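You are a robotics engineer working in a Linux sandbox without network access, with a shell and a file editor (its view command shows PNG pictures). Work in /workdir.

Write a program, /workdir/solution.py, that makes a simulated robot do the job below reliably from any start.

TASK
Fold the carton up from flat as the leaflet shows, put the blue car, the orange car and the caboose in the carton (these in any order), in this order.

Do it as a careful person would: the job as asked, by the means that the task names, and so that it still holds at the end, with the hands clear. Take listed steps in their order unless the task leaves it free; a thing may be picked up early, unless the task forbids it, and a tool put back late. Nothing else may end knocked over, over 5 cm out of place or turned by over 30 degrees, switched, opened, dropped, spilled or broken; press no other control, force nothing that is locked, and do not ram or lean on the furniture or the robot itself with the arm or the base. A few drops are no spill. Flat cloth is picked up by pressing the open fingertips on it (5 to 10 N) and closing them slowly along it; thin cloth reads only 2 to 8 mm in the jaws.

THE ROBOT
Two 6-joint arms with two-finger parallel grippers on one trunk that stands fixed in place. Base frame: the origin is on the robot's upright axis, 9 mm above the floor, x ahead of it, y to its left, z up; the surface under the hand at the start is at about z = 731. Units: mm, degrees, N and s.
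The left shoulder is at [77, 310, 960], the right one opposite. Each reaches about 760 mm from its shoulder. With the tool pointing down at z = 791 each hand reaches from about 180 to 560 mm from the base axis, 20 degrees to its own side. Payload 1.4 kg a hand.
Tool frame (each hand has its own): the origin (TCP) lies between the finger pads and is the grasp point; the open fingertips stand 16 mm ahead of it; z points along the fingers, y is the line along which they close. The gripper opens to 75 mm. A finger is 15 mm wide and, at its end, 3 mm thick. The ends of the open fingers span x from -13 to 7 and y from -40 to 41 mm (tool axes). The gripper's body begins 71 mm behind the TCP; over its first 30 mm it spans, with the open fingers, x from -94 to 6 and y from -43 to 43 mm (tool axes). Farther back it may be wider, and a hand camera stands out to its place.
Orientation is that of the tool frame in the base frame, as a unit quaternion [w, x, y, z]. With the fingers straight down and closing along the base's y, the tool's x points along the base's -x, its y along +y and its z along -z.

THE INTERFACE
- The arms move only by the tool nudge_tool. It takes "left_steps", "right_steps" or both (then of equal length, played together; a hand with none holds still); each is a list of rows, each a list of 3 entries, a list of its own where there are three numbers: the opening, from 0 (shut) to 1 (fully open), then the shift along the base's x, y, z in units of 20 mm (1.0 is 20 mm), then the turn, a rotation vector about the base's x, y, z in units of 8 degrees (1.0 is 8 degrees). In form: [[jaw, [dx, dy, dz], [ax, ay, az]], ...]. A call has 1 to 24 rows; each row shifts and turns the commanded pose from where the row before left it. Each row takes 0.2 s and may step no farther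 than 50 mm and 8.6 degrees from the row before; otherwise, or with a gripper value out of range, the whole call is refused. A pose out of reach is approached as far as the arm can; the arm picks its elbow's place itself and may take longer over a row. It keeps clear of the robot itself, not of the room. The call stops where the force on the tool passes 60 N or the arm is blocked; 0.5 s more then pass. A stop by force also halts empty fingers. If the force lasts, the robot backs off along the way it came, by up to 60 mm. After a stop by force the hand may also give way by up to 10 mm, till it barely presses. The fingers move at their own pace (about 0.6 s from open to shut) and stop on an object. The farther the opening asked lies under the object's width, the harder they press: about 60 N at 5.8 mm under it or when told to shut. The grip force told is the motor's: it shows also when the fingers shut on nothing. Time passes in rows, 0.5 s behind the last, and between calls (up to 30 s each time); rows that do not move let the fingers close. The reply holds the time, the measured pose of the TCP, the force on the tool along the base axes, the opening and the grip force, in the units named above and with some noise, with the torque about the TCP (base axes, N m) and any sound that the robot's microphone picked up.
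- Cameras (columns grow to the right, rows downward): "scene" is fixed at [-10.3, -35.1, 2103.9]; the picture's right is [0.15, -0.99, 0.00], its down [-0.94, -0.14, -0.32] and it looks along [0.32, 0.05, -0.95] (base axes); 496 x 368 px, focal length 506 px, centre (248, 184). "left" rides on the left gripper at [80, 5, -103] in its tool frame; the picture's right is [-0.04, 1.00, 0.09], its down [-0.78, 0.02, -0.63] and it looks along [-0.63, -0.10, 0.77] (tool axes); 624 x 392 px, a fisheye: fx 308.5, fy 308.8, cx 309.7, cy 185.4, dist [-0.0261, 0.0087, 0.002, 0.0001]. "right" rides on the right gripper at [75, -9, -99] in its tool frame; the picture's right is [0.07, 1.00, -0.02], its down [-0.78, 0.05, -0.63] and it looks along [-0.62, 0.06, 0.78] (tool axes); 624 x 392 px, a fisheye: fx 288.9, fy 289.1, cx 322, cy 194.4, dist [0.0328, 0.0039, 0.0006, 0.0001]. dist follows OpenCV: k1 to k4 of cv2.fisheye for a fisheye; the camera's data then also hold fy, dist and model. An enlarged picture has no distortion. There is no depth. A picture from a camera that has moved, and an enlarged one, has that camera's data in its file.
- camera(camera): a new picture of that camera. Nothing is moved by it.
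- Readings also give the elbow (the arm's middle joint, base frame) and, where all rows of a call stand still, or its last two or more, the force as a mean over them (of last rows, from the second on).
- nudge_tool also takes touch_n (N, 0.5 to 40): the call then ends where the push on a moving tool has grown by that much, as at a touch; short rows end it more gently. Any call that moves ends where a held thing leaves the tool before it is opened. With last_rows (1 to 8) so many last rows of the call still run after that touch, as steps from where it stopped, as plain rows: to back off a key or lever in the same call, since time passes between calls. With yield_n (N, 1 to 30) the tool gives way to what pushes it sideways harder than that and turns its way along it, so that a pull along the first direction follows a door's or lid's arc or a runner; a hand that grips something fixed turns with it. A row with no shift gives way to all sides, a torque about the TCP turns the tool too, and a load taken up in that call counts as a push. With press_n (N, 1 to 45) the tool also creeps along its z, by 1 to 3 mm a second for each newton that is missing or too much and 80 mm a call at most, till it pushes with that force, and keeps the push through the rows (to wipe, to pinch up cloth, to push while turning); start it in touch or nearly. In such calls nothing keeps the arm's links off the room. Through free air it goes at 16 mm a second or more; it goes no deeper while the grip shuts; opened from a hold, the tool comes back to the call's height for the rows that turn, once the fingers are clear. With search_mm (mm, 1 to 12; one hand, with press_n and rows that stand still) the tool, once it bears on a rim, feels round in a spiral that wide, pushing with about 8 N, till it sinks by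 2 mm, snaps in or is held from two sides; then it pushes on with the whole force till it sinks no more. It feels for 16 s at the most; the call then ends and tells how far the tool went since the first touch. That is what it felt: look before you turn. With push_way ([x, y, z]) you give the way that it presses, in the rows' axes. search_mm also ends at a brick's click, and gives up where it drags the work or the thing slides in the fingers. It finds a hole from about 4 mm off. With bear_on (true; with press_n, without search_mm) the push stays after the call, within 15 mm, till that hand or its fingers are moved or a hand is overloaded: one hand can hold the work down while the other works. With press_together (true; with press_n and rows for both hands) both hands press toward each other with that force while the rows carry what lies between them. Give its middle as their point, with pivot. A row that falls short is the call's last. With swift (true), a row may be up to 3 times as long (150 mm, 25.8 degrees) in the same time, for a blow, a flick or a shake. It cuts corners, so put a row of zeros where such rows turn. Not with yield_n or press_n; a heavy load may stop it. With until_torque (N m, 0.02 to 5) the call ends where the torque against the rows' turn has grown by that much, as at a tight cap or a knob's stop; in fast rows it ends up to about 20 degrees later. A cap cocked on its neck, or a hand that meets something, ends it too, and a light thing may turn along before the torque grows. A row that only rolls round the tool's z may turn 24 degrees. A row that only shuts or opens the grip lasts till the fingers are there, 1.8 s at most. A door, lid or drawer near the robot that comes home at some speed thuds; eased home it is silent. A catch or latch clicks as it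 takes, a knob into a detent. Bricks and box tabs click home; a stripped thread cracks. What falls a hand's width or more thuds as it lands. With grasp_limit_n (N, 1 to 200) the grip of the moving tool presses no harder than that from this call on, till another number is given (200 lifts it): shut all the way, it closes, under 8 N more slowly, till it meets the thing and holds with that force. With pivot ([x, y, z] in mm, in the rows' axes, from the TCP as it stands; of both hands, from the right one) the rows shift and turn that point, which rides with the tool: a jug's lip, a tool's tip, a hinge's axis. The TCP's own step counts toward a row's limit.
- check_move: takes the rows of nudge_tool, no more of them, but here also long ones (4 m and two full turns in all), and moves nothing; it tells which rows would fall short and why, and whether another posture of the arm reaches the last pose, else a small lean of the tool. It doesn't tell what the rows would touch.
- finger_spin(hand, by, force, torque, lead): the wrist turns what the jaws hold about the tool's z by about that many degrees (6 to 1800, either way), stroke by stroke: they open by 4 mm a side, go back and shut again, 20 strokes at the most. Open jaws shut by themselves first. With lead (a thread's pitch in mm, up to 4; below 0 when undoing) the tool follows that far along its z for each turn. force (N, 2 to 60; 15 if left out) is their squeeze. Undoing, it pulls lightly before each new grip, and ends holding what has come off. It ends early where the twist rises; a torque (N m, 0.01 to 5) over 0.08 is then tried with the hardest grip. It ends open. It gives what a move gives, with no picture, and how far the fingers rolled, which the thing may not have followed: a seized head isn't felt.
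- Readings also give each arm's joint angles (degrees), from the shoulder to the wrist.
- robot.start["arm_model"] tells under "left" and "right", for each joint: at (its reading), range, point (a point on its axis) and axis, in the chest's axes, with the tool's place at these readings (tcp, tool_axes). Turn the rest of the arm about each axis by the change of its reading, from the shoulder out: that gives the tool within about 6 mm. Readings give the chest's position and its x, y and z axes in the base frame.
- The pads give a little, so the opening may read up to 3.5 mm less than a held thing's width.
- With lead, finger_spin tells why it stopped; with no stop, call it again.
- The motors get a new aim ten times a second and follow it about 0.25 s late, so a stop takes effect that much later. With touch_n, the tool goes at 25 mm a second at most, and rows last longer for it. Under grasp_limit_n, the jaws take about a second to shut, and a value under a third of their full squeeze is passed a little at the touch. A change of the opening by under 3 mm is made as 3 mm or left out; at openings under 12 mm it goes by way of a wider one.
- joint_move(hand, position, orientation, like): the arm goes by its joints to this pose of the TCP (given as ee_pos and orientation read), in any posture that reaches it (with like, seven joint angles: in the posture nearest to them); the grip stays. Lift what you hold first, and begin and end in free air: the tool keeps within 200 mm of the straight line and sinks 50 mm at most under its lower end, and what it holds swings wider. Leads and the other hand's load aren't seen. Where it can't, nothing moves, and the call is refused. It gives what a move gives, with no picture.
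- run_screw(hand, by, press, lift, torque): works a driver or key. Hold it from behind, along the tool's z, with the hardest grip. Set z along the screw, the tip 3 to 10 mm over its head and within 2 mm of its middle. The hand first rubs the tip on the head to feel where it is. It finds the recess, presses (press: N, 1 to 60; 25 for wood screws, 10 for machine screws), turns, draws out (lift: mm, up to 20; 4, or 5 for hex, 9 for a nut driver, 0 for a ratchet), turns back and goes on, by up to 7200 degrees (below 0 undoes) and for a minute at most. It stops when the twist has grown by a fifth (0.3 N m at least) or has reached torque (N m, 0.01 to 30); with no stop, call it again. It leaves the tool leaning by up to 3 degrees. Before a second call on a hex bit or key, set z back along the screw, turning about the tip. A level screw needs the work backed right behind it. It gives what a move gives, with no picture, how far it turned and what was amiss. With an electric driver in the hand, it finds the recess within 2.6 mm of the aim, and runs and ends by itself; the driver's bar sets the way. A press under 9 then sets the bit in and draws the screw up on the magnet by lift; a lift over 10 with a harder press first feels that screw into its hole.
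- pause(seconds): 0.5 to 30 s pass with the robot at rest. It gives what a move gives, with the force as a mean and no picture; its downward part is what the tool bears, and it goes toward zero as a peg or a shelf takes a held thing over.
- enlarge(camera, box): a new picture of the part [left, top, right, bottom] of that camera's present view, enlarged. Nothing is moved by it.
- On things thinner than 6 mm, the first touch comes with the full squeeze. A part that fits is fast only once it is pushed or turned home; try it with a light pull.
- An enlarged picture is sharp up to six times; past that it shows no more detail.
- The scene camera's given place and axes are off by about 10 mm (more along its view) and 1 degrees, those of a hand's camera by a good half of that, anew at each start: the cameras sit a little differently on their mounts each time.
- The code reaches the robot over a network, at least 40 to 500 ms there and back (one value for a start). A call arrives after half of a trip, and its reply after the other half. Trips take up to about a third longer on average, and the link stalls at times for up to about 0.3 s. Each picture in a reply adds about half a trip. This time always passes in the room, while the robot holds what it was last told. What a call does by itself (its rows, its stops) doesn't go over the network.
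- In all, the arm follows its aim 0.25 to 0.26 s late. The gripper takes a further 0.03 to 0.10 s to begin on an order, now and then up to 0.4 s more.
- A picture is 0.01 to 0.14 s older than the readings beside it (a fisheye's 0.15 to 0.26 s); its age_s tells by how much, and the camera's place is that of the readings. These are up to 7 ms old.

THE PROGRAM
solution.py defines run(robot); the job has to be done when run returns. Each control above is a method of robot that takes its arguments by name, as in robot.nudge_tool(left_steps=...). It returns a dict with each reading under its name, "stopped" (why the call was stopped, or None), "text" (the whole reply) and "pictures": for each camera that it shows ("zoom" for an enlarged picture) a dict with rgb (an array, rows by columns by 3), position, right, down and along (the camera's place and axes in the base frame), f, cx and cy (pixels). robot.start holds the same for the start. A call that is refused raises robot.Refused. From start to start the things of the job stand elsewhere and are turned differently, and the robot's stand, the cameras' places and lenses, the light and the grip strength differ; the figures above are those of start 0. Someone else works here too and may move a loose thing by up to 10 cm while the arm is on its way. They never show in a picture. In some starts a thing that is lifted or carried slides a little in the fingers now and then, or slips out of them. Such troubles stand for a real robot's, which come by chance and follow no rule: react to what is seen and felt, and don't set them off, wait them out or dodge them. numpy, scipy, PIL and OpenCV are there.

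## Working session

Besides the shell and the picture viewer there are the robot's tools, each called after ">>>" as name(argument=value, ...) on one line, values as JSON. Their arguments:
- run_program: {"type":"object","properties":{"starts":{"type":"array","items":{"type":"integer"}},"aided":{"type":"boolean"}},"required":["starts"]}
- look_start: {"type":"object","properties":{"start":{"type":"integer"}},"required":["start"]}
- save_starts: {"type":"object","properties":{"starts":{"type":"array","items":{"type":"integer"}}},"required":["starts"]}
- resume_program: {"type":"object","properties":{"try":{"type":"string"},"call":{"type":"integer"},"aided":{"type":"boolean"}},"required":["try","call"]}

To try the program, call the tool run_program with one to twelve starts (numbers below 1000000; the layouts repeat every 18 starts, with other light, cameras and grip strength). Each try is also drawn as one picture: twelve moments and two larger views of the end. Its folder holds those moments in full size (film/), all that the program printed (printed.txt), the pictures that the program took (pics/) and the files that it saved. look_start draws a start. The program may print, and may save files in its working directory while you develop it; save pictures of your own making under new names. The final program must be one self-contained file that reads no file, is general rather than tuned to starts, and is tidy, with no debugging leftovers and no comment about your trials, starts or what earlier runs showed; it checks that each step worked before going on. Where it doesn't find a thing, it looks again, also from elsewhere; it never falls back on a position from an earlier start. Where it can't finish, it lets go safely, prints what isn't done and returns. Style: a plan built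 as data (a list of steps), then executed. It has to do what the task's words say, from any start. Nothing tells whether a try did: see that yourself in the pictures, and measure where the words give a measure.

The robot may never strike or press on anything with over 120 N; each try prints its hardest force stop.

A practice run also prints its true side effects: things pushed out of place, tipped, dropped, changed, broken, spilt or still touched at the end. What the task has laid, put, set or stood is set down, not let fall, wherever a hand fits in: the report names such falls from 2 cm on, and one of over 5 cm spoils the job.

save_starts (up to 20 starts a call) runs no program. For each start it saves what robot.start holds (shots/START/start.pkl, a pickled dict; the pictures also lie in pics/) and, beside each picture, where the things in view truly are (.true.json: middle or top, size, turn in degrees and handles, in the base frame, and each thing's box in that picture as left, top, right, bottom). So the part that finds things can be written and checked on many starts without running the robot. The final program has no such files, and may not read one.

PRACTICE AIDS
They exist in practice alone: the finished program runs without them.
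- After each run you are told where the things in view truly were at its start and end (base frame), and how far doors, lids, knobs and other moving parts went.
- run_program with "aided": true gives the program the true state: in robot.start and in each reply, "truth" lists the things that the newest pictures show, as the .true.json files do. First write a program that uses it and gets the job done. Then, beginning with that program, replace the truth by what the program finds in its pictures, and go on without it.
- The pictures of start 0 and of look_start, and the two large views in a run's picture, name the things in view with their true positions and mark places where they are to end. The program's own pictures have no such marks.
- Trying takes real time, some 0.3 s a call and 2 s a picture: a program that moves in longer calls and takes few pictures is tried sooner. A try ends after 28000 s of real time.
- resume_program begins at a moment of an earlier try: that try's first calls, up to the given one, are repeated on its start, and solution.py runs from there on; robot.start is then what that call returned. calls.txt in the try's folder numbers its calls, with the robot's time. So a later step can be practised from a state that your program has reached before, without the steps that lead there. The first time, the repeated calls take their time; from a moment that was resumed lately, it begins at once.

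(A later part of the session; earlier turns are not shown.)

```bash
cd /workdir && ls && wc -l src/*.py dev/*.py
```

```text
build.sh
dev
pics
runs
shots
solution.py
src
start0
tmp
tools
   106 src/10_geometry.py
   261 src/20_arm.py
   154 src/30_vision.py
   103 src/40_carton.py
   158 src/50_space.py
   131 src/60_eyes.py
   489 src/70_folding.py
    56 dev/c10.py
    64 dev/c7.py
    66 dev/dbg.py
    22 dev/e1.py
     4 dev/e10.py
    24 dev/e11.py
    27 dev/e12.py
    15 dev/e2.py
    27 dev/e3.py
    36 dev/e4.py
    37 dev/e5.py
    31 dev/e6.py
    72 dev/e7.py
    19 dev/e8.py
    25 dev/e9.py
     6 dev/ff.py
    25 dev/kin.py
    68 dev/lib0.py
     1 dev/state.py
    28 dev/t1.py
    22 dev/t2.py
    36 dev/t3.py
    14 dev/t4.py
  2127 total
```

```bash
cd /workdir && cat src/10_geometry.py src/20_arm.py
```

```text
"""Folds a roll-end carton up from its flat blank and packs three model cars into it.

Units are mm, N and degrees (joint vectors: radians). A pose is a 4 x 4 matrix.
The carton's frame lies under the middle of its floor: x towards the back wall,
y towards the left side wall, z up from the mat.
"""
import re
from collections import namedtuple
from itertools import permutations, product

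import cv2
import numpy as np
from scipy.optimize import least_squares
from scipy.spatial.distance import cdist
from scipy.spatial.transform import Rotation

X, Y, Z = np.eye(3)


class Trouble(Exception):
    """A step can't go on as it was planned."""


class NoRoom(Trouble):
    """The hands can't get at the work where it lies."""


# ---------------------------------------------------------------- geometry

def vec(*values):
    return np.array(values, float)


def sin(degrees):
    return np.sin(np.radians(degrees))


def cos(degrees):
    return np.cos(np.radians(degrees))


def norm(vectors):
    return np.linalg.norm(vectors, axis=-1)


def unit(vectors):
    return vectors / (norm(vectors)[..., None] + 1e-12)


def turn(axis, degrees=1.0):
    return Rotation.from_rotvec(np.radians(np.multiply(axis, degrees))).as_matrix()


def turn_vector(rotation):
    return np.degrees(Rotation.from_matrix(rotation).as_rotvec())


def pose_of(position, rotation=np.eye(3)):
    pose = np.zeros(np.shape(position)[:-1] + (4, 4))
    pose[..., :3, :3], pose[..., :3, 3], pose[..., 3, 3] = rotation, position, 1
    return pose


def level_pose(x, y, z, yaw):
    return pose_of(vec(x, y, z), turn(Z, yaw))


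def yaw_of(pose):
    return np.degrees(np.arctan2(pose[1, 0], pose[0, 0]))


def carry(pose, points):
    """Points given in the pose's frame, in the frame outside it."""
    return points @ pose[:3, :3].T + pose[:3, 3]


def within(pose, points):
    """Points given outside, in the pose's own frame."""
    return (points - pose[:3, 3]) @ pose[:3, :3]


def nudged(pose, change):
    """The pose shifted by change[:3] and turned on the spot by change[3:]."""
    return pose_of(pose[:3, 3] + change[:3], turn(change[3:]) @ pose[:3, :3])


def change_between(first, second):
    return np.r_[second[:3, 3] - first[:3, 3], turn_vector(second[:3, :3] @ first[:3, :3].T)]


def poses_between(first, last, count):
    change = change_between(first, last)
    return [nudged(first, change * share) for share in np.linspace(0, 1, count)]


def box_distance(points, low, high):
    """Signed distance of points from a box that lies along the axes."""
    beyond = np.maximum(np.subtract(low, points), points - high)
    return norm(np.maximum(beyond, 0)) + np.minimum(beyond.max(-1), 0)


def downward(yaw=0.0, ahead=0.0, left=0.0):
    """Fingers down and turned by yaw, then pointed so many degrees towards +x and +y."""
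    return turn(vec(left, -ahead, 0)) @ turn(Z, yaw) @ np.diag([-1.0, 1.0, -1.0])


# ---------------------------------------------------------------- the arms

SHOULDER = vec(60, 300, 960)
SHOULDER_OFFSET = 20.0
LINKS = vec(264.0, 252.24, 74.0)
ELBOW_CRANK = np.radians(13.76)
WRIST_TO_TCP = vec(44.0, 0, 166.3)
JOINT_LOW = np.radians([-140, -80, 26, -87, -85, -116])
JOINT_HIGH = np.radians([140, 115, 165, 87, 85, 116])
JOINT_STIFFNESS = vec(350, 350, 350, 17, 14, 11.5) * 1000
FULL_JAW = 75.0
TIP = vec(1.5, 0, 16)

# Balls (x, y, z, radius) that fill the hand, in the tool's frame; a finger's y counts from its pad.
FINGER_BALLS = np.array([
    (1.5, 0, 12, 5), (1, 0, 3, 6), (-9, 0, 1, 5), (0, 2, -10, 7), (-18, 1, -12, 6),
    (-3, 6, -26, 10), (-30, 3, -26, 8), (-6, 10, -46, 14), (-46, 6, -46, 14)], float)
FINGER_CORNERS = np.array([
    (7, 0, 16), (7, 3, 16), (-4, 0, 16), (-4, 3, 16), (7, 7, -6), (-26, 4, -6), (7, 23, -44), (-64, 0, -44),
    (7, 23, -71), (7, 0, -71), (-85, 0, -71)], float)
FINGER_RIDGES = vec(((7, 3, 16), (7, 10, -20)), ((-4, 3, 16), (-40, 4, -20)))
PALM_CORNERS = np.array(list(product((-94, 6), (-50, 0, 50), (-62, -90))), float)
HAND_BALLS = np.array([
    (-16, 22, -78, 24), (-16, -22, -78, 24), (-72, 22, -78, 24), (-72, -22, -78, 24),
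    (-44, 0, -115, 32), (-44, 0, -165, 36), (87, 0, -116, 20), (55, 0, -112, 9), (22, 0, -108, 9)], float)


def axis_turns(axis, angles):
    """Rotation matrices about the x, y or z axis (0, 1, 2) for an array of radians."""
    a, b = (axis + 1) % 3, (axis + 2) % 3
    result = np.zeros(np.shape(angles) + (3, 3))
    result[..., axis, axis] = 1
    result[..., a, a] = result[..., b, b] = np.cos(angles)
    result[..., b, a], result[..., a, b] = np.sin(angles), -np.sin(angles)
    return result


def forward(joints, side):
    """Tool poses, and a point and the axis of each joint, for joint vectors."""
    heading = axis_turns(2, joints[..., 0])
    outward, across = heading[..., 0], heading[..., 1]
    pitch = np.cumsum(joints[..., 1:4], -1) - (0, ELBOW_CRANK, 0)
    points = [SHOULDER * (1, side, 1) + 0 * outward]
    points.append(points[0] + SHOULDER_OFFSET * outward)
    for k, length in enumerate(LINKS):
        angle = pitch[..., k, None]
        points.append(points[-1] + length * (np.sin(angle) * outward + np.cos(angle) * Z))
    wrist = heading @ axis_turns(1, pitch[..., 2])
    tool = wrist @ axis_turns(0, joints[..., 4]) @ axis_turns(2, joints[..., 5])
    axes = [heading[..., 2], across, across, across, wrist[..., 0], tool[..., 2]]
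    pose = pose_of(points[-1] + tool @ WRIST_TO_TCP, tool)
    return pose, np.stack(points + points[-1:], -2), np.stack(axes, -2)


def inverse(poses, side):
    """Joint vectors for tool poses; beyond the reach the elbow comes out straight."""
    tool = poses[..., :3, :3]
    wrist = poses[..., :3, 3] - tool @ WRIST_TO_TCP - SHOULDER * (1, side, 1)
    heading = np.arctan2(wrist[..., 1], wrist[..., 0])
    local = axis_turns(2, -heading) @ tool
    pitch = np.arctan2(local[..., 0, 2], local[..., 2, 2]) % (2 * np.pi)
    swing = -np.arcsin(np.clip(local[..., 1, 2], -1, 1))
    roll = np.arctan2(local[..., 1, 0], local[..., 1, 1])
    out = norm(wrist[..., :2]) - SHOULDER_OFFSET - LINKS[2] * np.sin(pitch)
    up = wrist[..., 2] - LINKS[2] * np.cos(pitch)
    upper, fore = LINKS[:2]
    bend = np.arccos(np.clip((out**2 + up**2 - upper**2 - fore**2) / (2 * upper * fore), -1, 1))
    lift = np.arctan2(out, up) - np.arctan2(fore * np.sin(bend), upper + fore * np.cos(bend))
    elbow = bend + ELBOW_CRANK
    return np.stack([heading, lift, elbow, pitch - lift - elbow, swing, roll], -1)


def arm_balls(joints, jaws, side):
    """Centres (poses x balls x 3) and radii of balls that fill fingers, hand and forearm."""
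    poses, points, axes = forward(joints, side)
    balls = np.vstack([FINGER_BALLS, FINGER_BALLS * (1, -1, 1, 1), HAND_BALLS])
    slide = np.repeat([0.5, -0.5, 0], [len(FINGER_BALLS)] * 2 + [len(HAND_BALLS)])
    local = balls[:, :3] + np.multiply.outer(np.outer(jaws, slide), Y)
    hand = local @ poses[:, :3, :3].transpose(0, 2, 1) + poses[:, None, :3, 3]
    elbow, wrist = points[:, 2], points[:, 3]
    motor = 0.85 * points[:, 4] + 0.15 * wrist - 68 * axes[:, 4]
    arm = [motor] + [wrist + share * (elbow - wrist) for share in np.linspace(0, 1, 6)]
    return np.concatenate([hand, np.stack(arm, 1)], 1), np.r_[balls[:, 3], 40, 51, 36, 33, 33, 36, 58]


# A waypoint: the tool's true pose, its opening, and the force and torque that it is to exert there.
Way = namedtuple("Way", "pose jaw wrench", defaults=[np.zeros(6)])


def way(frame, point, rotation, jaw, at=TIP, force=(0, 0, 0)):
    """Puts the tool's point `at` on a point, pushing there with a force; all in the given frame."""
    bare = Way(frame @ pose_of(point - rotation @ at, rotation), jaw)
    return pushing(bare, at, frame[:3, :3] @ force)


def pushing(waypoint, at, force):
    lever = waypoint.pose[:3, :3] @ at
    return waypoint._replace(wrench=waypoint.wrench + np.r_[force, np.cross(lever, force)])


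def shifted(waypoint, shift):
    return Way(pose_of(waypoint.pose[:3, 3] + shift, waypoint.pose[:3, :3]), waypoint.jaw)


class Hand:
    """One arm: what it reads, what it was told, and how its readings differ from the truth."""

    JOINTS, MOUNT, BASE, SAG = slice(0, 6), slice(6, 12), slice(12, 18), 18
    USUAL_ERRORS = np.r_[np.zeros(18), 2.0]
    ERROR_SPREAD = vec(1, 1.2, 2, 2.5, 2.5, 3.5, 6, 6, 6, 0.7, 0.7, 0.7, 7, 7, 7, 0.7, 1, 0.5, 1.5)

    def __init__(self, name, side, reply):
        self.name, self.side = name, side
        self.errors = self.USUAL_ERRORS.copy()
        self.load = None
        self.read(reply)
        self.command, self.jaw = self.reading, min(self.width, FULL_JAW)
        self.goal = self.here

    def read(self, reply):
        w, x, y, z = reply[self.name + "_orientation"]
        self.reading = pose_of(vec(*reply[self.name + "_ee_pos"]), Rotation.from_quat([x, y, z, w]).as_matrix())
        self.joints = inverse(self.reading, self.side)
        self.width = reply[self.name + "_gripper_width"]
        self.squeeze = reply[self.name + "_finger_force"]
        self.force = vec(*reply[self.name + "_wrist_force"])

    def joint_errors(self, joints, errors):
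        result = np.zeros_like(joints) + errors[self.JOINTS]
        pitch = np.cumsum(joints[..., 1:4], -1)[..., 1:] - (ELBOW_CRANK, 0)
        result[..., 2] += errors[self.SAG] * (np.sin(pitch) @ LINKS[1:] - 240) / 300
        return np.radians(result)

    def true_pose(self, joints, errors=None):
        errors = self.errors if errors is None else errors
        return nudged(forward(joints + self.joint_errors(joints, errors), self.side)[0], errors[self.BASE])

    def camera_pose(self, view, errors=None):
        errors = self.errors if errors is None else errors
        return self.true_pose(view.joints, errors) @ nudged(view.mount, errors[self.MOUNT])

    @property
    def pose(self):
        return self.true_pose(self.joints)

    @property
    def here(self):
        return Way(self.pose, self.jaw)

    def balls(self):
        """Balls that fill the whole arm as it stands."""
        joints = inverse(self.pose, self.side)
        centres, radii = arm_balls(joints[None], [self.width], self.side)
        upper_arm = np.linspace(*forward(joints, self.side)[1][1:3], 5)
        return np.vstack([centres[0], upper_arm]), np.r_[radii, [45] * 5]

    def solve(self, ways):
        """Joint readings at the waypoints, and the commands that make the soft joints push as asked."""
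        poses, base = np.array([w.pose for w in ways]), self.errors[self.BASE]
        joints = inverse(pose_of(poses[:, :3, 3] - base[:3], turn(-base[3:]) @ poses[:, :3, :3]), self.side)
        joints -= self.joint_errors(joints, self.errors)
        tools, points, axes = forward(joints, self.side)
        wrench = np.array([w.wrench for w in ways])[:, None]
        torque = np.cross(tools[:, None, :3, 3] - points, wrench[..., :3]) + wrench[..., 3:]
        return joints, joints + (torque * axes).sum(-1) / JOINT_STIFFNESS

    def postures(self, ways):
        """The joints at the waypoints as read, as commanded and as they truly stand."""
        return *self.solve(ways), inverse(np.array([w.pose for w in ways]), self.side)


class Rig:
    """The robot: turns waypoints into rows of nudge_tool and takes pictures."""

    ROWS_PER_CALL = 24

    def __init__(self, robot):
        self.robot = robot
        self.left, self.right = Hand("left", 1, robot.start), Hand("right", -1, robot.start)
        self.hands = [self.left, self.right]
        self.clicks = 0
        self.scene_correction = np.eye(4)

    def other(self, hand):
        return self.right if hand is self.left else self.left

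    def rows(self, paths, step, swing):
        """Rows for hands that pass their waypoints together, the waypoint of each row, and the last commands."""
        poses = {hand: [hand.command, *forward(hand.solve(ways)[1], hand.side)[0]] for hand, ways in paths.items()}
        rows, aims = {hand: [] for hand in paths}, []
        for k in range(min(map(len, paths.values()))):
            changes = {hand: change_between(*poses[hand][k:k + 2]) for hand in paths}
            count = int(max(max(norm(c[:3]) / step, norm(c[3:]) / swing) for c in changes.values())) + 1
            aims += [k] * count
            for hand, change in changes.items():
                jaw = float(np.clip(paths[hand][k].jaw / FULL_JAW, 0, 1))
                rows[hand] += [[jaw, (change[:3] / count / 20).tolist(), (change[3:] / count / 8).tolist()]] * count
        return rows, aims, {hand: poses[hand][-1] for hand in paths}

    def play(self, paths, step=40.0, swing=8.0, **options):
        """Moves through the waypoints, at most step mm and swing degrees in a row."""
        rows, aims, ends = self.rows(paths, step, swing)
        for first in range(0, len(aims), self.ROWS_PER_CALL):
            batch = {hand: hand_rows[first:first + self.ROWS_PER_CALL] for hand, hand_rows in rows.items()}
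            reply = self.robot.nudge_tool(**{hand.name + "_steps": batch[hand] for hand in batch}, **options)
            self.clicks += reply["text"].count("click")
            for hand in self.hands:
                hand.read(reply)
            for hand in batch:
                hand.jaw = batch[hand][-1][0] * FULL_JAW
            if reply["stopped"] or "out of reach" in reply["text"]:
                return self.pick_up_after(reply, paths, aims[first:], dict(options, step=step, swing=swing))
        for hand, end in ends.items():
            hand.command, hand.goal = end, paths[hand][-1]

    def pick_up_after(self, reply, paths, aims, options):
        """A stop lets both arms go slack. If it was only card slipping off a pad, the move goes on."""
        for hand in self.hands:
            hand.command = hand.reading
        slipped = re.search(r"row (\d+).*left the tool", reply["text"])
        if not slipped or any(hand.load for hand in paths):
            for hand in self.hands:
                hand.goal = hand.here
            raise Trouble(reply["stopped"] or "a pose was out of reach")
        passed = aims[min(int(slipped[1]), len(aims) - 1)]
        count = min(map(len, paths.values()))
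        self.play({hand: paths.get(hand, [hand.goal] * count)[passed:] for hand in self.hands}, **options)

    def move(self, hand, *ways, **options):
        self.play({hand: ways}, **options)

    def settle(self, hand, goal, tolerance=1.5):
        """In free air: takes out what the soft joints have left of the way to the goal."""
        for _ in range(3):
            hand.command = hand.reading
            if norm(change_between(hand.pose, goal.pose) * (1, 1, 0.5, 1, 1, 0.5)) < tolerance:
                break
            self.move(hand, goal, goal, step=10)

    def hand_view(self, hand):
        view = View(self.robot.camera(camera=hand.name)["pictures"][hand.name])
        view.joints, view.mount = hand.joints, np.linalg.inv(hand.reading) @ view.told
        view.pose = hand.camera_pose(view)
        for sign in (1, -1):
            view.hide(carry(hand.pose, (FINGER_CORNERS + hand.width / 2 * Y) * (1, sign, 1)), 12)
        view.hide(carry(hand.pose, PALM_CORNERS), 12)
        view.hide_balls(*self.other(hand).balls())
        return view

    def scene_view(self, box=None):
        """The fixed camera's picture, or a part of it enlarged."""
        if box is None:
            view = View(self.robot.camera(camera="scene")["pictures"]["scene"])
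        else:
            view = View(self.robot.enlarge(camera="scene", box=box)["pictures"]["zoom"])
        view.pose = self.scene_correction @ view.told
        for hand in self.hands:
            view.hide_balls(*hand.balls())
        return view
```

```bash
cd /workdir && cat src/30_vision.py src/40_carton.py src/50_space.py
```

```text
# ---------------------------------------------------------------- pictures

class View:
    """A picture and the lens that took it."""

    def __init__(self, picture):
        self.rgb = np.asarray(picture["rgb"], np.float32)
        axes = np.column_stack([picture["right"], picture["down"], picture["along"]])
        self.told = pose_of(vec(*picture["position"]), turn(turn_vector(axes)))
        self.pose = self.told
        self.focal = vec(picture["f"], picture.get("fy") or picture["f"])
        self.centre = vec(picture["cx"], picture["cy"])
        self.bulge = vec(*picture["dist"]) if picture.get("model") == "fisheye" else None
        self.size = vec(*self.rgb.shape[1::-1])
        self.hidden = np.zeros(self.rgb.shape[:2], np.uint8)
        self.tint = np.zeros(3, np.float32)
        self.joints = self.mount = None

    def project(self, points, pose=None):
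        local = within(self.pose if pose is None else pose, points)
        if self.bulge is None:
            return self.centre + self.focal * local[..., :2] / np.maximum(local[..., 2:], 1)
        angle = np.arctan2(norm(local[..., :2]), local[..., 2])
        radius = angle * np.polyval(np.r_[self.bulge[::-1], 1], np.minimum(angle, 1.3)**2)
        return self.centre + self.focal * unit(local[..., :2]) * radius[..., None]

    def shows(self, pixels):
        inside = ((pixels > 3) & (pixels < self.size - 4)).all(-1)
        if self.bulge is not None:
            inside &= norm((pixels - self.centre) / self.focal) < 0.98
        return inside & (sample(self.hidden, pixels, cv2.INTER_NEAREST) == 0)

    def hide(self, points, margin):
        """Marks the outline of a convex body as not showing what lies behind it."""
        hull = cv2.convexHull(np.clip(self.project(points), -3000, 3000).astype(np.int32))
        cv2.fillConvexPoly(self.hidden, hull, 1)
        cv2.polylines(self.hidden, [hull], True, 1, 2 * margin + 1)

    def hide_balls(self, centres, radii):
        local = within(self.pose, centres)
        ahead = local[:, 2] > 0.3 * norm(local)
        for centre, radius in zip(centres[ahead], radii[ahead]):
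            self.hide(centre + 0.9 * radius * vec(*product((-1, 1), repeat=3)), 2)

    def take_white(self, points):
        """Takes the picture's colour cast from points that lie on plain card."""
        pixels = self.project(points)
        colours = np.log(sample(self.rgb, pixels)[self.shows(pixels)] + 6)
        if len(colours) > 10:
            palest = colours[colours.min(1) >= np.median(colours.min(1))]
            self.tint = np.median(palest - palest.mean(1, keepdims=True), 0)

    def paleness(self, blur):
        """High on card; low on the mat, the table, the cars and the robot's hands."""
        return cv2.GaussianBlur(np.log(self.rgb.min(2) + 20), (0, 0), blur)


def sample(image, pixels, method=cv2.INTER_LINEAR):
    grid = pixels.reshape(-1, pixels.shape[-2], 2).astype(np.float32)
    values = cv2.remap(image, grid, None, method, borderMode=cv2.BORDER_REPLICATE)
    return values.reshape(pixels.shape[:-1] + image.shape[2:])


def edge_frames(view, points, tangents, pose=None):
    """Pixels of edge points, with the edge's direction and its right-hand normal there."""
    pixels = view.project(points, pose)
    along = unit(view.project(points + tangents, pose) - pixels)
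    return pixels, along, along[..., ::-1] * (-1, 1)


def snap_to_edges(view, points, tangents, pose, reach):
    """Where pale turns to dark within reach pixels of each outline point."""
    blur = np.clip(reach / 7, 0.7, 2)
    pixels, along, normals = edge_frames(view, points, tangents, pose)
    steps = np.arange(-reach - 1, reach + 1.01, 0.25)
    lines = pixels[:, None] + steps[:, None] * normals[:, None]
    pale = view.paleness(blur)
    profile = np.mean([sample(pale, lines + k * along[:, None], cv2.INTER_CUBIC) for k in (-1.5, 0, 1.5)], 0)
    drop = profile[:, :-8] - profile[:, 8:]
    best = drop.argmax(1)
    found = pixels + steps[best + 4, None] * normals
    good = (drop.max(1) > 0.1 / blur) & (best > 0) & (best < drop.shape[1] - 1)
    return found, normals, good & view.shows(pixels) & view.shows(found)


def fit_camera(view, points, tangents, pose, reaches):
    """The camera's pose that lays an outline on the picture's edges, its covariance and the share that fits."""
    change = np.zeros(6)
    for reach in reaches:
        found, normals, good = snap_to_edges(view, points, tangents, nudged(pose, change), reach)

        def misses(trial):
            off = (view.project(points[good], nudged(pose, trial)) - found[good]) * normals[good]
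            return np.r_[off.sum(1), trial / (50, 50, 50, 15, 15, 15)]

        fit = least_squares(misses, change, loss="cauchy", f_scale=max(0.4, reach / 5))
        change = fit.x
    pose = nudged(pose, change)
    share = (np.abs(fit.fun[:-6]) < 1).sum() / max(view.shows(view.project(points, pose)).sum(), 100)
    return pose, np.linalg.inv(fit.jac.T @ fit.jac + 1e-6 * np.eye(6)), share


def find_fingertips(views, expected):
    """Pixels of the two open fingertips: the peaks of what stays dark in all pictures of a hand."""
    pale = np.max([view.rgb.min(2) / np.percentile(view.rgb.min(2), 92) for view in views], 0)
    tips, half, zoom = [], 32, 4
    for pixel in expected:
        steps = np.arange(-half, half, 1 / zoom)
        patch = sample(cv2.GaussianBlur(pale, (0, 0), 0.6), pixel + np.dstack(np.meshgrid(steps, steps)))
        dark = patch < (np.percentile(patch, 0.5) + np.percentile(patch, 60)) / 2
        _, labels = cv2.connectedComponents(dark.astype(np.uint8))
        rooted = labels[-1][labels[-1] > 0]
        if not len(rooted):
            return None
        rows, columns = np.nonzero(labels == np.bincount(rooted).argmax())
        peak = rows < rows.min() + 2.5 * zoom
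        if rows.min() == 0 or np.ptp(columns[peak]) > 14 * zoom:
            return None
        tips.append(pixel - half + vec(columns[peak].mean(), rows.min()) / zoom)
    return np.array(tips)


def greenness(view):
    """About 1 on the cutting mat and 0 elsewhere."""
    red, green, blue = np.moveaxis(np.log(cv2.GaussianBlur(view.rgb, (0, 0), 1) + 6) - view.tint, -1, 0)
    return np.clip((green - red - 0.08) / 0.14, 0, 1) * (green > blue - 0.08)


def match_outline(views, images, frame, outline, span, yaws, cell):
    """The level pose near a frame at which the images are high inside an outline and low around it."""
    edge = int((norm(outline).max() + 8 * cell) / cell)
    half = edge + int(span / cell)
    x, y = np.meshgrid(*[np.arange(-half, half + 1) * cell] * 2)
    ground = carry(frame, np.dstack([x, y, 0 * x]))
    total = np.zeros(x.shape, np.float32)
    for view, image in zip(views, images):
        pixels = view.project(ground)
        seen = view.shows(pixels).astype(np.float32)
        flat = sample(image.astype(np.float32), pixels) * seen
        around = cv2.GaussianBlur(flat, (0, 0), 3) / (cv2.GaussianBlur(seen, (0, 0), 3) + 1e-3)
        total += np.tanh((flat - around) * 6) * seen
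    found = []
    for yaw in yaws:
        shape = np.zeros((2 * edge + 1,) * 2, np.uint8)
        corners = outline @ turn(Z, yaw)[:2, :2].T / cell + edge
        cv2.fillPoly(shape, [np.round(corners * 16).astype(np.int32)], 255, cv2.LINE_AA, 4)
        shape = shape.astype(np.float32)
        shape -= cv2.GaussianBlur(shape, (0, 0), 3)
        _, score, _, place = cv2.minMaxLoc(cv2.matchTemplate(total, shape / np.abs(shape).sum(), cv2.TM_CCORR))
        found.append((score, *((vec(*place) + edge - half) * cell), 0, yaw))
    score, *place = max(found)
    return frame @ level_pose(*place), score


# ---------------------------------------------------------------- the carton

CARD = 3.0
WALL_HINGE, WALL_EDGE = 81.5, 142.6
EAR_HINGE = 107.3
SIDE_HINGE, TOP_HINGE, INNER_HINGE, SIDE_EDGE = 110.8, 171.9, 178.5, 236.9
WALL_HEIGHT = WALL_EDGE - WALL_HINGE
UPRIGHT = 87.0
BOARD_HALF = vec(155, 400)
BOARD_THICKNESS = 9.0

# A panel is named by its kind and by the signs of x and y where it lies on the blank.
Panel = namedtuple("Panel", "kind x y")
FLOOR = Panel("floor", 0, 0)
WALLS = [Panel("wall", x, 0) for x in (-1, 1)]
EARS = [Panel("ear", x, y) for y in (1, -1) for x in (-1, 1)]
OUTERS = [Panel("outer", 0, y) for y in (-1, 1)]
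INNERS = [Panel("inner", 0, y) for y in (1, -1)]
OUTLINES = {
    "floor": [(81.5, -110.8), (81.5, 110.8), (-81.5, 110.8), (-81.5, -110.8)],
    "wall": [(81.5, -107.3), (142.6, -107.3), (142.6, 107.3), (81.5, 107.3)],
    "ear": [(140.3, 107.3), (136.9, 159), (125, 184.3), (89, 184.3), (85, 180), (85, 107.3)],
    "outer": [(83, 110.8), (83, 171.9), (-83, 171.9), (-83, 110.8)],
    "inner": [(79.1, 178.5), (75.8, 236.9), (-75.8, 236.9), (-79.1, 178.5)],
}
# Cut edges of a quarter of the flat blank, with the card on their left.
CUT_EDGES = [
    ((142.6, 0), (142.6, 105)), ((140.1, 112), (137.1, 156)), ((135.5, 162), (126.4, 181)),
    ((122, 184.3), (91, 184.3)), ((79.1, 178), (75.9, 234)), ((74, 236.9), (61, 236.9)),
    ((24, 236.9), (0, 236.9)), ((28, 106.7), (58, 106.7)), ((58, 101.9), (28, 101.9))]


def along(start, end, spacing):
    count = max(1, round(norm(end - start) / spacing))
    return start + np.outer((np.arange(count) + 0.5) / count, end - start)


def blank_outline():
    """Points on the upper cut edges of the flat blank, and the edges' directions there."""
    points, tangents = [], []
    for (start, end), x, y in product(CUT_EDGES, (1, -1), (1, -1)):
        start, end = vec(*start, CARD) * (x, y, 1), vec(*end, CARD) * (x, y, 1)
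        points.append(along(start, end, 5))
        tangents.append(np.tile(unit(end - start) * x * y, (len(points[-1]), 1)))
    return np.vstack(points), np.vstack(tangents)


def blank_shape():
    quarter = vec((142.6, 107.3), (136.9, 159), (125, 184.3), (79, 184.3), (75.8, 236.9))
    half = np.vstack([quarter, quarter[::-1] * (-1, 1)])
    return np.vstack([half, -half])


def hinged(outward, distance, angle):
    """Folds what lies beyond a crease upwards."""
    pivot = outward * distance + CARD / 2 * Z
    rotation = turn(np.cross(outward, Z), angle)
    return pose_of(pivot - rotation @ pivot, rotation)


def panel_pose(panel, folds):
    """Takes a panel from its place on the flat blank to where the folds put it."""
    x, y = panel.x * X, panel.y * Y
    if panel.kind == "wall":
        return hinged(x, WALL_HINGE, folds[panel])
    if panel.kind == "ear":
        return panel_pose(Panel("wall", panel.x, 0), folds) @ hinged(y, EAR_HINGE, folds[panel])
    if panel.kind == "outer":
        return hinged(y, SIDE_HINGE, folds[panel])
    if panel.kind == "inner":
        roll = hinged(y, TOP_HINGE, folds[panel] / 2) @ hinged(y, INNER_HINGE, folds[panel] / 2)
        return panel_pose(Panel("outer", 0, panel.y), folds) @ roll
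    return np.eye(4)


def flat_corners(panel, height=CARD / 2):
    return np.array([(x * (panel.x or 1), y * (panel.y or 1), height) for x, y in OUTLINES[panel.kind]])


def rim_points(panels, folds):
    """Points along the rims of panels, in the carton's frame."""
    rims = []
    for panel in panels:
        corners = carry(panel_pose(panel, folds), flat_corners(panel))
        rims += [along(start, end, 9) for start, end in zip(corners, corners[1:])]
    return np.vstack(rims)


def facing(panel):
    """The carton's frame turned so that x leads from this wall towards the middle."""
    return level_pose(0, 0, 0, np.degrees(np.arctan2(-panel.y, -panel.x)))


def sprung_back(angle):
    """Where a crease comes to rest after it was bent this far."""
    return max(0.0, 0.53 * angle - 2.5)


def crease_torque(angle, rest, length):
    """N mm that bend a crease of this length from its rest to the angle."""
    return 0.021 * length * (angle - max(rest, sprung_back(angle)))


# ---------------------------------------------------------------- room to move

Car = namedtuple("Car", "pose size")
BEAM = vec(-200, -440, 0), vec(165, 440, 861)
TRUNK = vec(-200, -190, 0), vec(70, 190, 2000)
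FINGER_COUNT = 2 * len(FINGER_BALLS)
HAND_COUNT = FINGER_COUNT + len(HAND_BALLS)
HEADROOM = 65.0


class Space:
    """What is known of the things on the table, and how much room they leave the arms."""

    def __init__(self, carton, board):
        self.carton, self.board = carton, board
        self.folds = {panel: 0.0 for panel in WALLS + EARS + OUTERS + INNERS}
        self.cars = {}

    def standing(self, without=()):
        """Points on the rims of the panels that have left the mat."""
        points = rim_points([panel for panel in self.folds if panel not in without], self.folds)
        return carry(self.carton, points[points[:, 2] > 20])

    def margins(self, hand, ways, card=()):
        """For each waypoint the mm left before a joint's end, the robot's body, the room, a car or the card."""
        jaws = [w.jaw for w in ways]
        gaps = []
        for posture in hand.postures(ways)[1:]:
            centres, radii = arm_balls(posture, jaws, hand.side)
            gaps.append(np.degrees(np.minimum(posture - JOINT_LOW, JOINT_HIGH - posture)) * (3, 3, 1, 3, 3, 3))
            gaps += [box_distance(centres, *box) - radii for box in (BEAM, TRUNK)]
        for side in (1, -1):
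            gaps.append((norm(centres - SHOULDER * (1, side, 1)) - radii - 75)[:, :HAND_COUNT + 2])
        x, y, z = np.moveaxis(within(self.board, centres), -1, 0)
        leaflet = np.maximum(np.maximum((178 - x) * cos(30) + z * sin(30), z - 285), np.abs(y) - 270)
        gaps += [leaflet - radii, 545 - np.abs(y) - radii, (z - radii - 5)[:, FINGER_COUNT:]]
        for car in self.cars.values():
            gaps.append(box_distance(within(car.pose, centres), -car.size / 2, car.size / 2) - radii)
        if len(card):
            nearest = cdist(centres[:, :HAND_COUNT].reshape(-1, 3), card).min(1)
            gaps.append(nearest.reshape(len(ways), -1) - radii[:HAND_COUNT])
        return np.min([gap.min(1) for gap in gaps], 0)

    def rank(self, options, card=(), enough=15.0):
        """The options that have room, best first: their cost grows as the room gets tight."""
        ranked = []
        for hand in {option.hand for option in options}:
            own = [option for option in options if option.hand is hand]
            margins = self.margins(hand, [w for option in own for w in option.ways], card)
            least = np.minimum.reduceat(margins, np.cumsum([0] + [len(option.ways) for option in own[:-1]]))
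            ranked += [option._replace(cost=option.cost + 40 * max(0, 1 - room / enough)**2)
                       for option, room in zip(own, least) if room > 0]
        return sorted(ranked, key=lambda option: option.cost)

    def raised(self, hand, low):
        """Waypoints at travelling height over the given one, drawn aside as far as the reach needs; best first."""
        top = max([self.board[2, 3] + 60, *self.standing()[:, 2]])
        rise = max(0.0, top + HEADROOM - low.pose[2, 3])
        inward = unit((SHOULDER * (1, hand.side, 1) - low.pose[:3, 3]) * (1, 1, 0))
        options = []
        for pull, away, tip in product((0, 20, -20, 45, -45, 80, 120), (0, 50), (0, 10, 20, 35)):
            shift = rise * Z + pull * inward + away * hand.side * Y
            pose = nudged(low.pose, np.r_[shift, tip * np.cross(Z, inward)])
            options.append(Option(abs(pull) / 2 + away / 6 + tip, hand, [Way(pose, low.jaw)]))
        return [option.ways[0] for option in self.rank(options)]


# One way of doing a thing: what speaks against it, who does it, its waypoints, and what else was chosen.
Option = namedtuple("Option", "cost hand ways choice", defaults=[None])


def cost_of(option):
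    return option.cost


def best(options):
    if not options:
        raise NoRoom("the hands have no room for it")
    return min(options, key=cost_of)


def swept(hand, ways):
    """Balls that fill the arm at these waypoints, where it is commanded to be and where it is."""
    centres, radii = arm_balls(np.vstack(hand.postures(ways)[1:]), [w.jaw for w in ways] * 2, hand.side)
    return centres.reshape(2, -1, 3), np.tile(radii, len(ways))


def ball_gaps(first, second):
    """The room to spare between each ball of one arm and the other arm."""
    return np.min([(cdist(a, b) - second[1]).min(1) for a, b in zip(first[0], second[0])], 0) - first[1] - 12


def gap_between(first, second):
    return ball_gaps(first, second).min()


def joint_path(hand, first, last):
    """Waypoints along the straight line between two postures."""
    ends = hand.solve([first, last])[0]
    count = int(np.degrees(np.abs(ends[1] - ends[0]).max()) / 12) + 2
    return [Way(hand.true_pose(joints), last.jaw) for joints in np.linspace(*ends, count)[1:-1]] + [last]


def line_path(first, last):
    count = int(norm(last.pose[:3, 3] - first.pose[:3, 3]) / 35) + 2
    return [Way(pose, last.jaw) for pose in poses_between(first.pose, last.pose, count)[1:]]


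class Mover:
    """Takes the hands from place to place through free air."""

    def __init__(self, rig, space):
        self.rig, self.space = rig, space

    def route(self, hand, goal, other=None):
        """A free way to the goal, past the other hand if that is to stay; None if there is none."""
        space = self.space
        card, balls = space.standing(), other and swept(other, [other.here])

        def free(path, checked):
            return space.margins(hand, checked, card).min() > -3 and not (other and gap_between(swept(hand, path), balls) < -4)

        direct = line_path(hand.here, goal)
        if len(direct) < 3 and norm(change_between(hand.pose, goal.pose)[3:]) < 45 and free(direct, direct):
            return direct
        detours = [[]] + [[Way(pose_of(vec(x, hand.side * y, 960), downward()), goal.jaw)]
                          for y, x in product((120, 220, 320), (360, 300))]
        for detour, start, end in product(detours, space.raised(hand, hand.here)[:2], space.raised(hand, goal)[:2]):
            stops = [start, *detour, end]
            across = [w for pair in zip(stops, stops[1:]) for w in joint_path(hand, *pair)]
            path = line_path(hand.here, start) + across + line_path(end, goal)
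            if free(path, across):
                return path
        return None

    def withdraw(self, hand, balls=None):
        """Takes the hand back to its own side, clear of the given balls; tells whether there was a way."""
        rests = [Option(abs(y - 340) / 10 + abs(x - 290) / 10, hand, [Way(pose_of(vec(x, hand.side * y, 950), downward()), hand.jaw)])
                 for x, y in product((230, 290, 340), range(180, 501, 40))]
        for rest in self.space.rank(rests):
            if balls is None or gap_between(swept(hand, rest.ways), balls) > 10:
                if path := self.route(hand, rest.ways[0], self.rig.other(hand)):
                    self.rig.move(hand, *path)
                    return True
        return False

    def travel(self, hand, ways, other_stays=False):
        """Goes to the first waypoint, with the other hand clear of the way there and of those that follow."""
        other = self.rig.other(hand)
        path = self.route(hand, ways[0], other)
        if not other_stays and not (path and gap_between(swept(hand, ways), swept(other, [other.here])) > 10):
            balls = swept(hand, ways + self.space.raised(hand, ways[0])[:1])
            if not self.withdraw(other, balls) and not (self.withdraw(hand) and self.withdraw(other, balls)):
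                raise Trouble("the %s hand can't get out of the way" % other.name)
            path = self.route(hand, ways[0], other)
        if not path:
            raise Trouble("no free way for the %s hand" % hand.name)
        self.rig.move(hand, *path)
```

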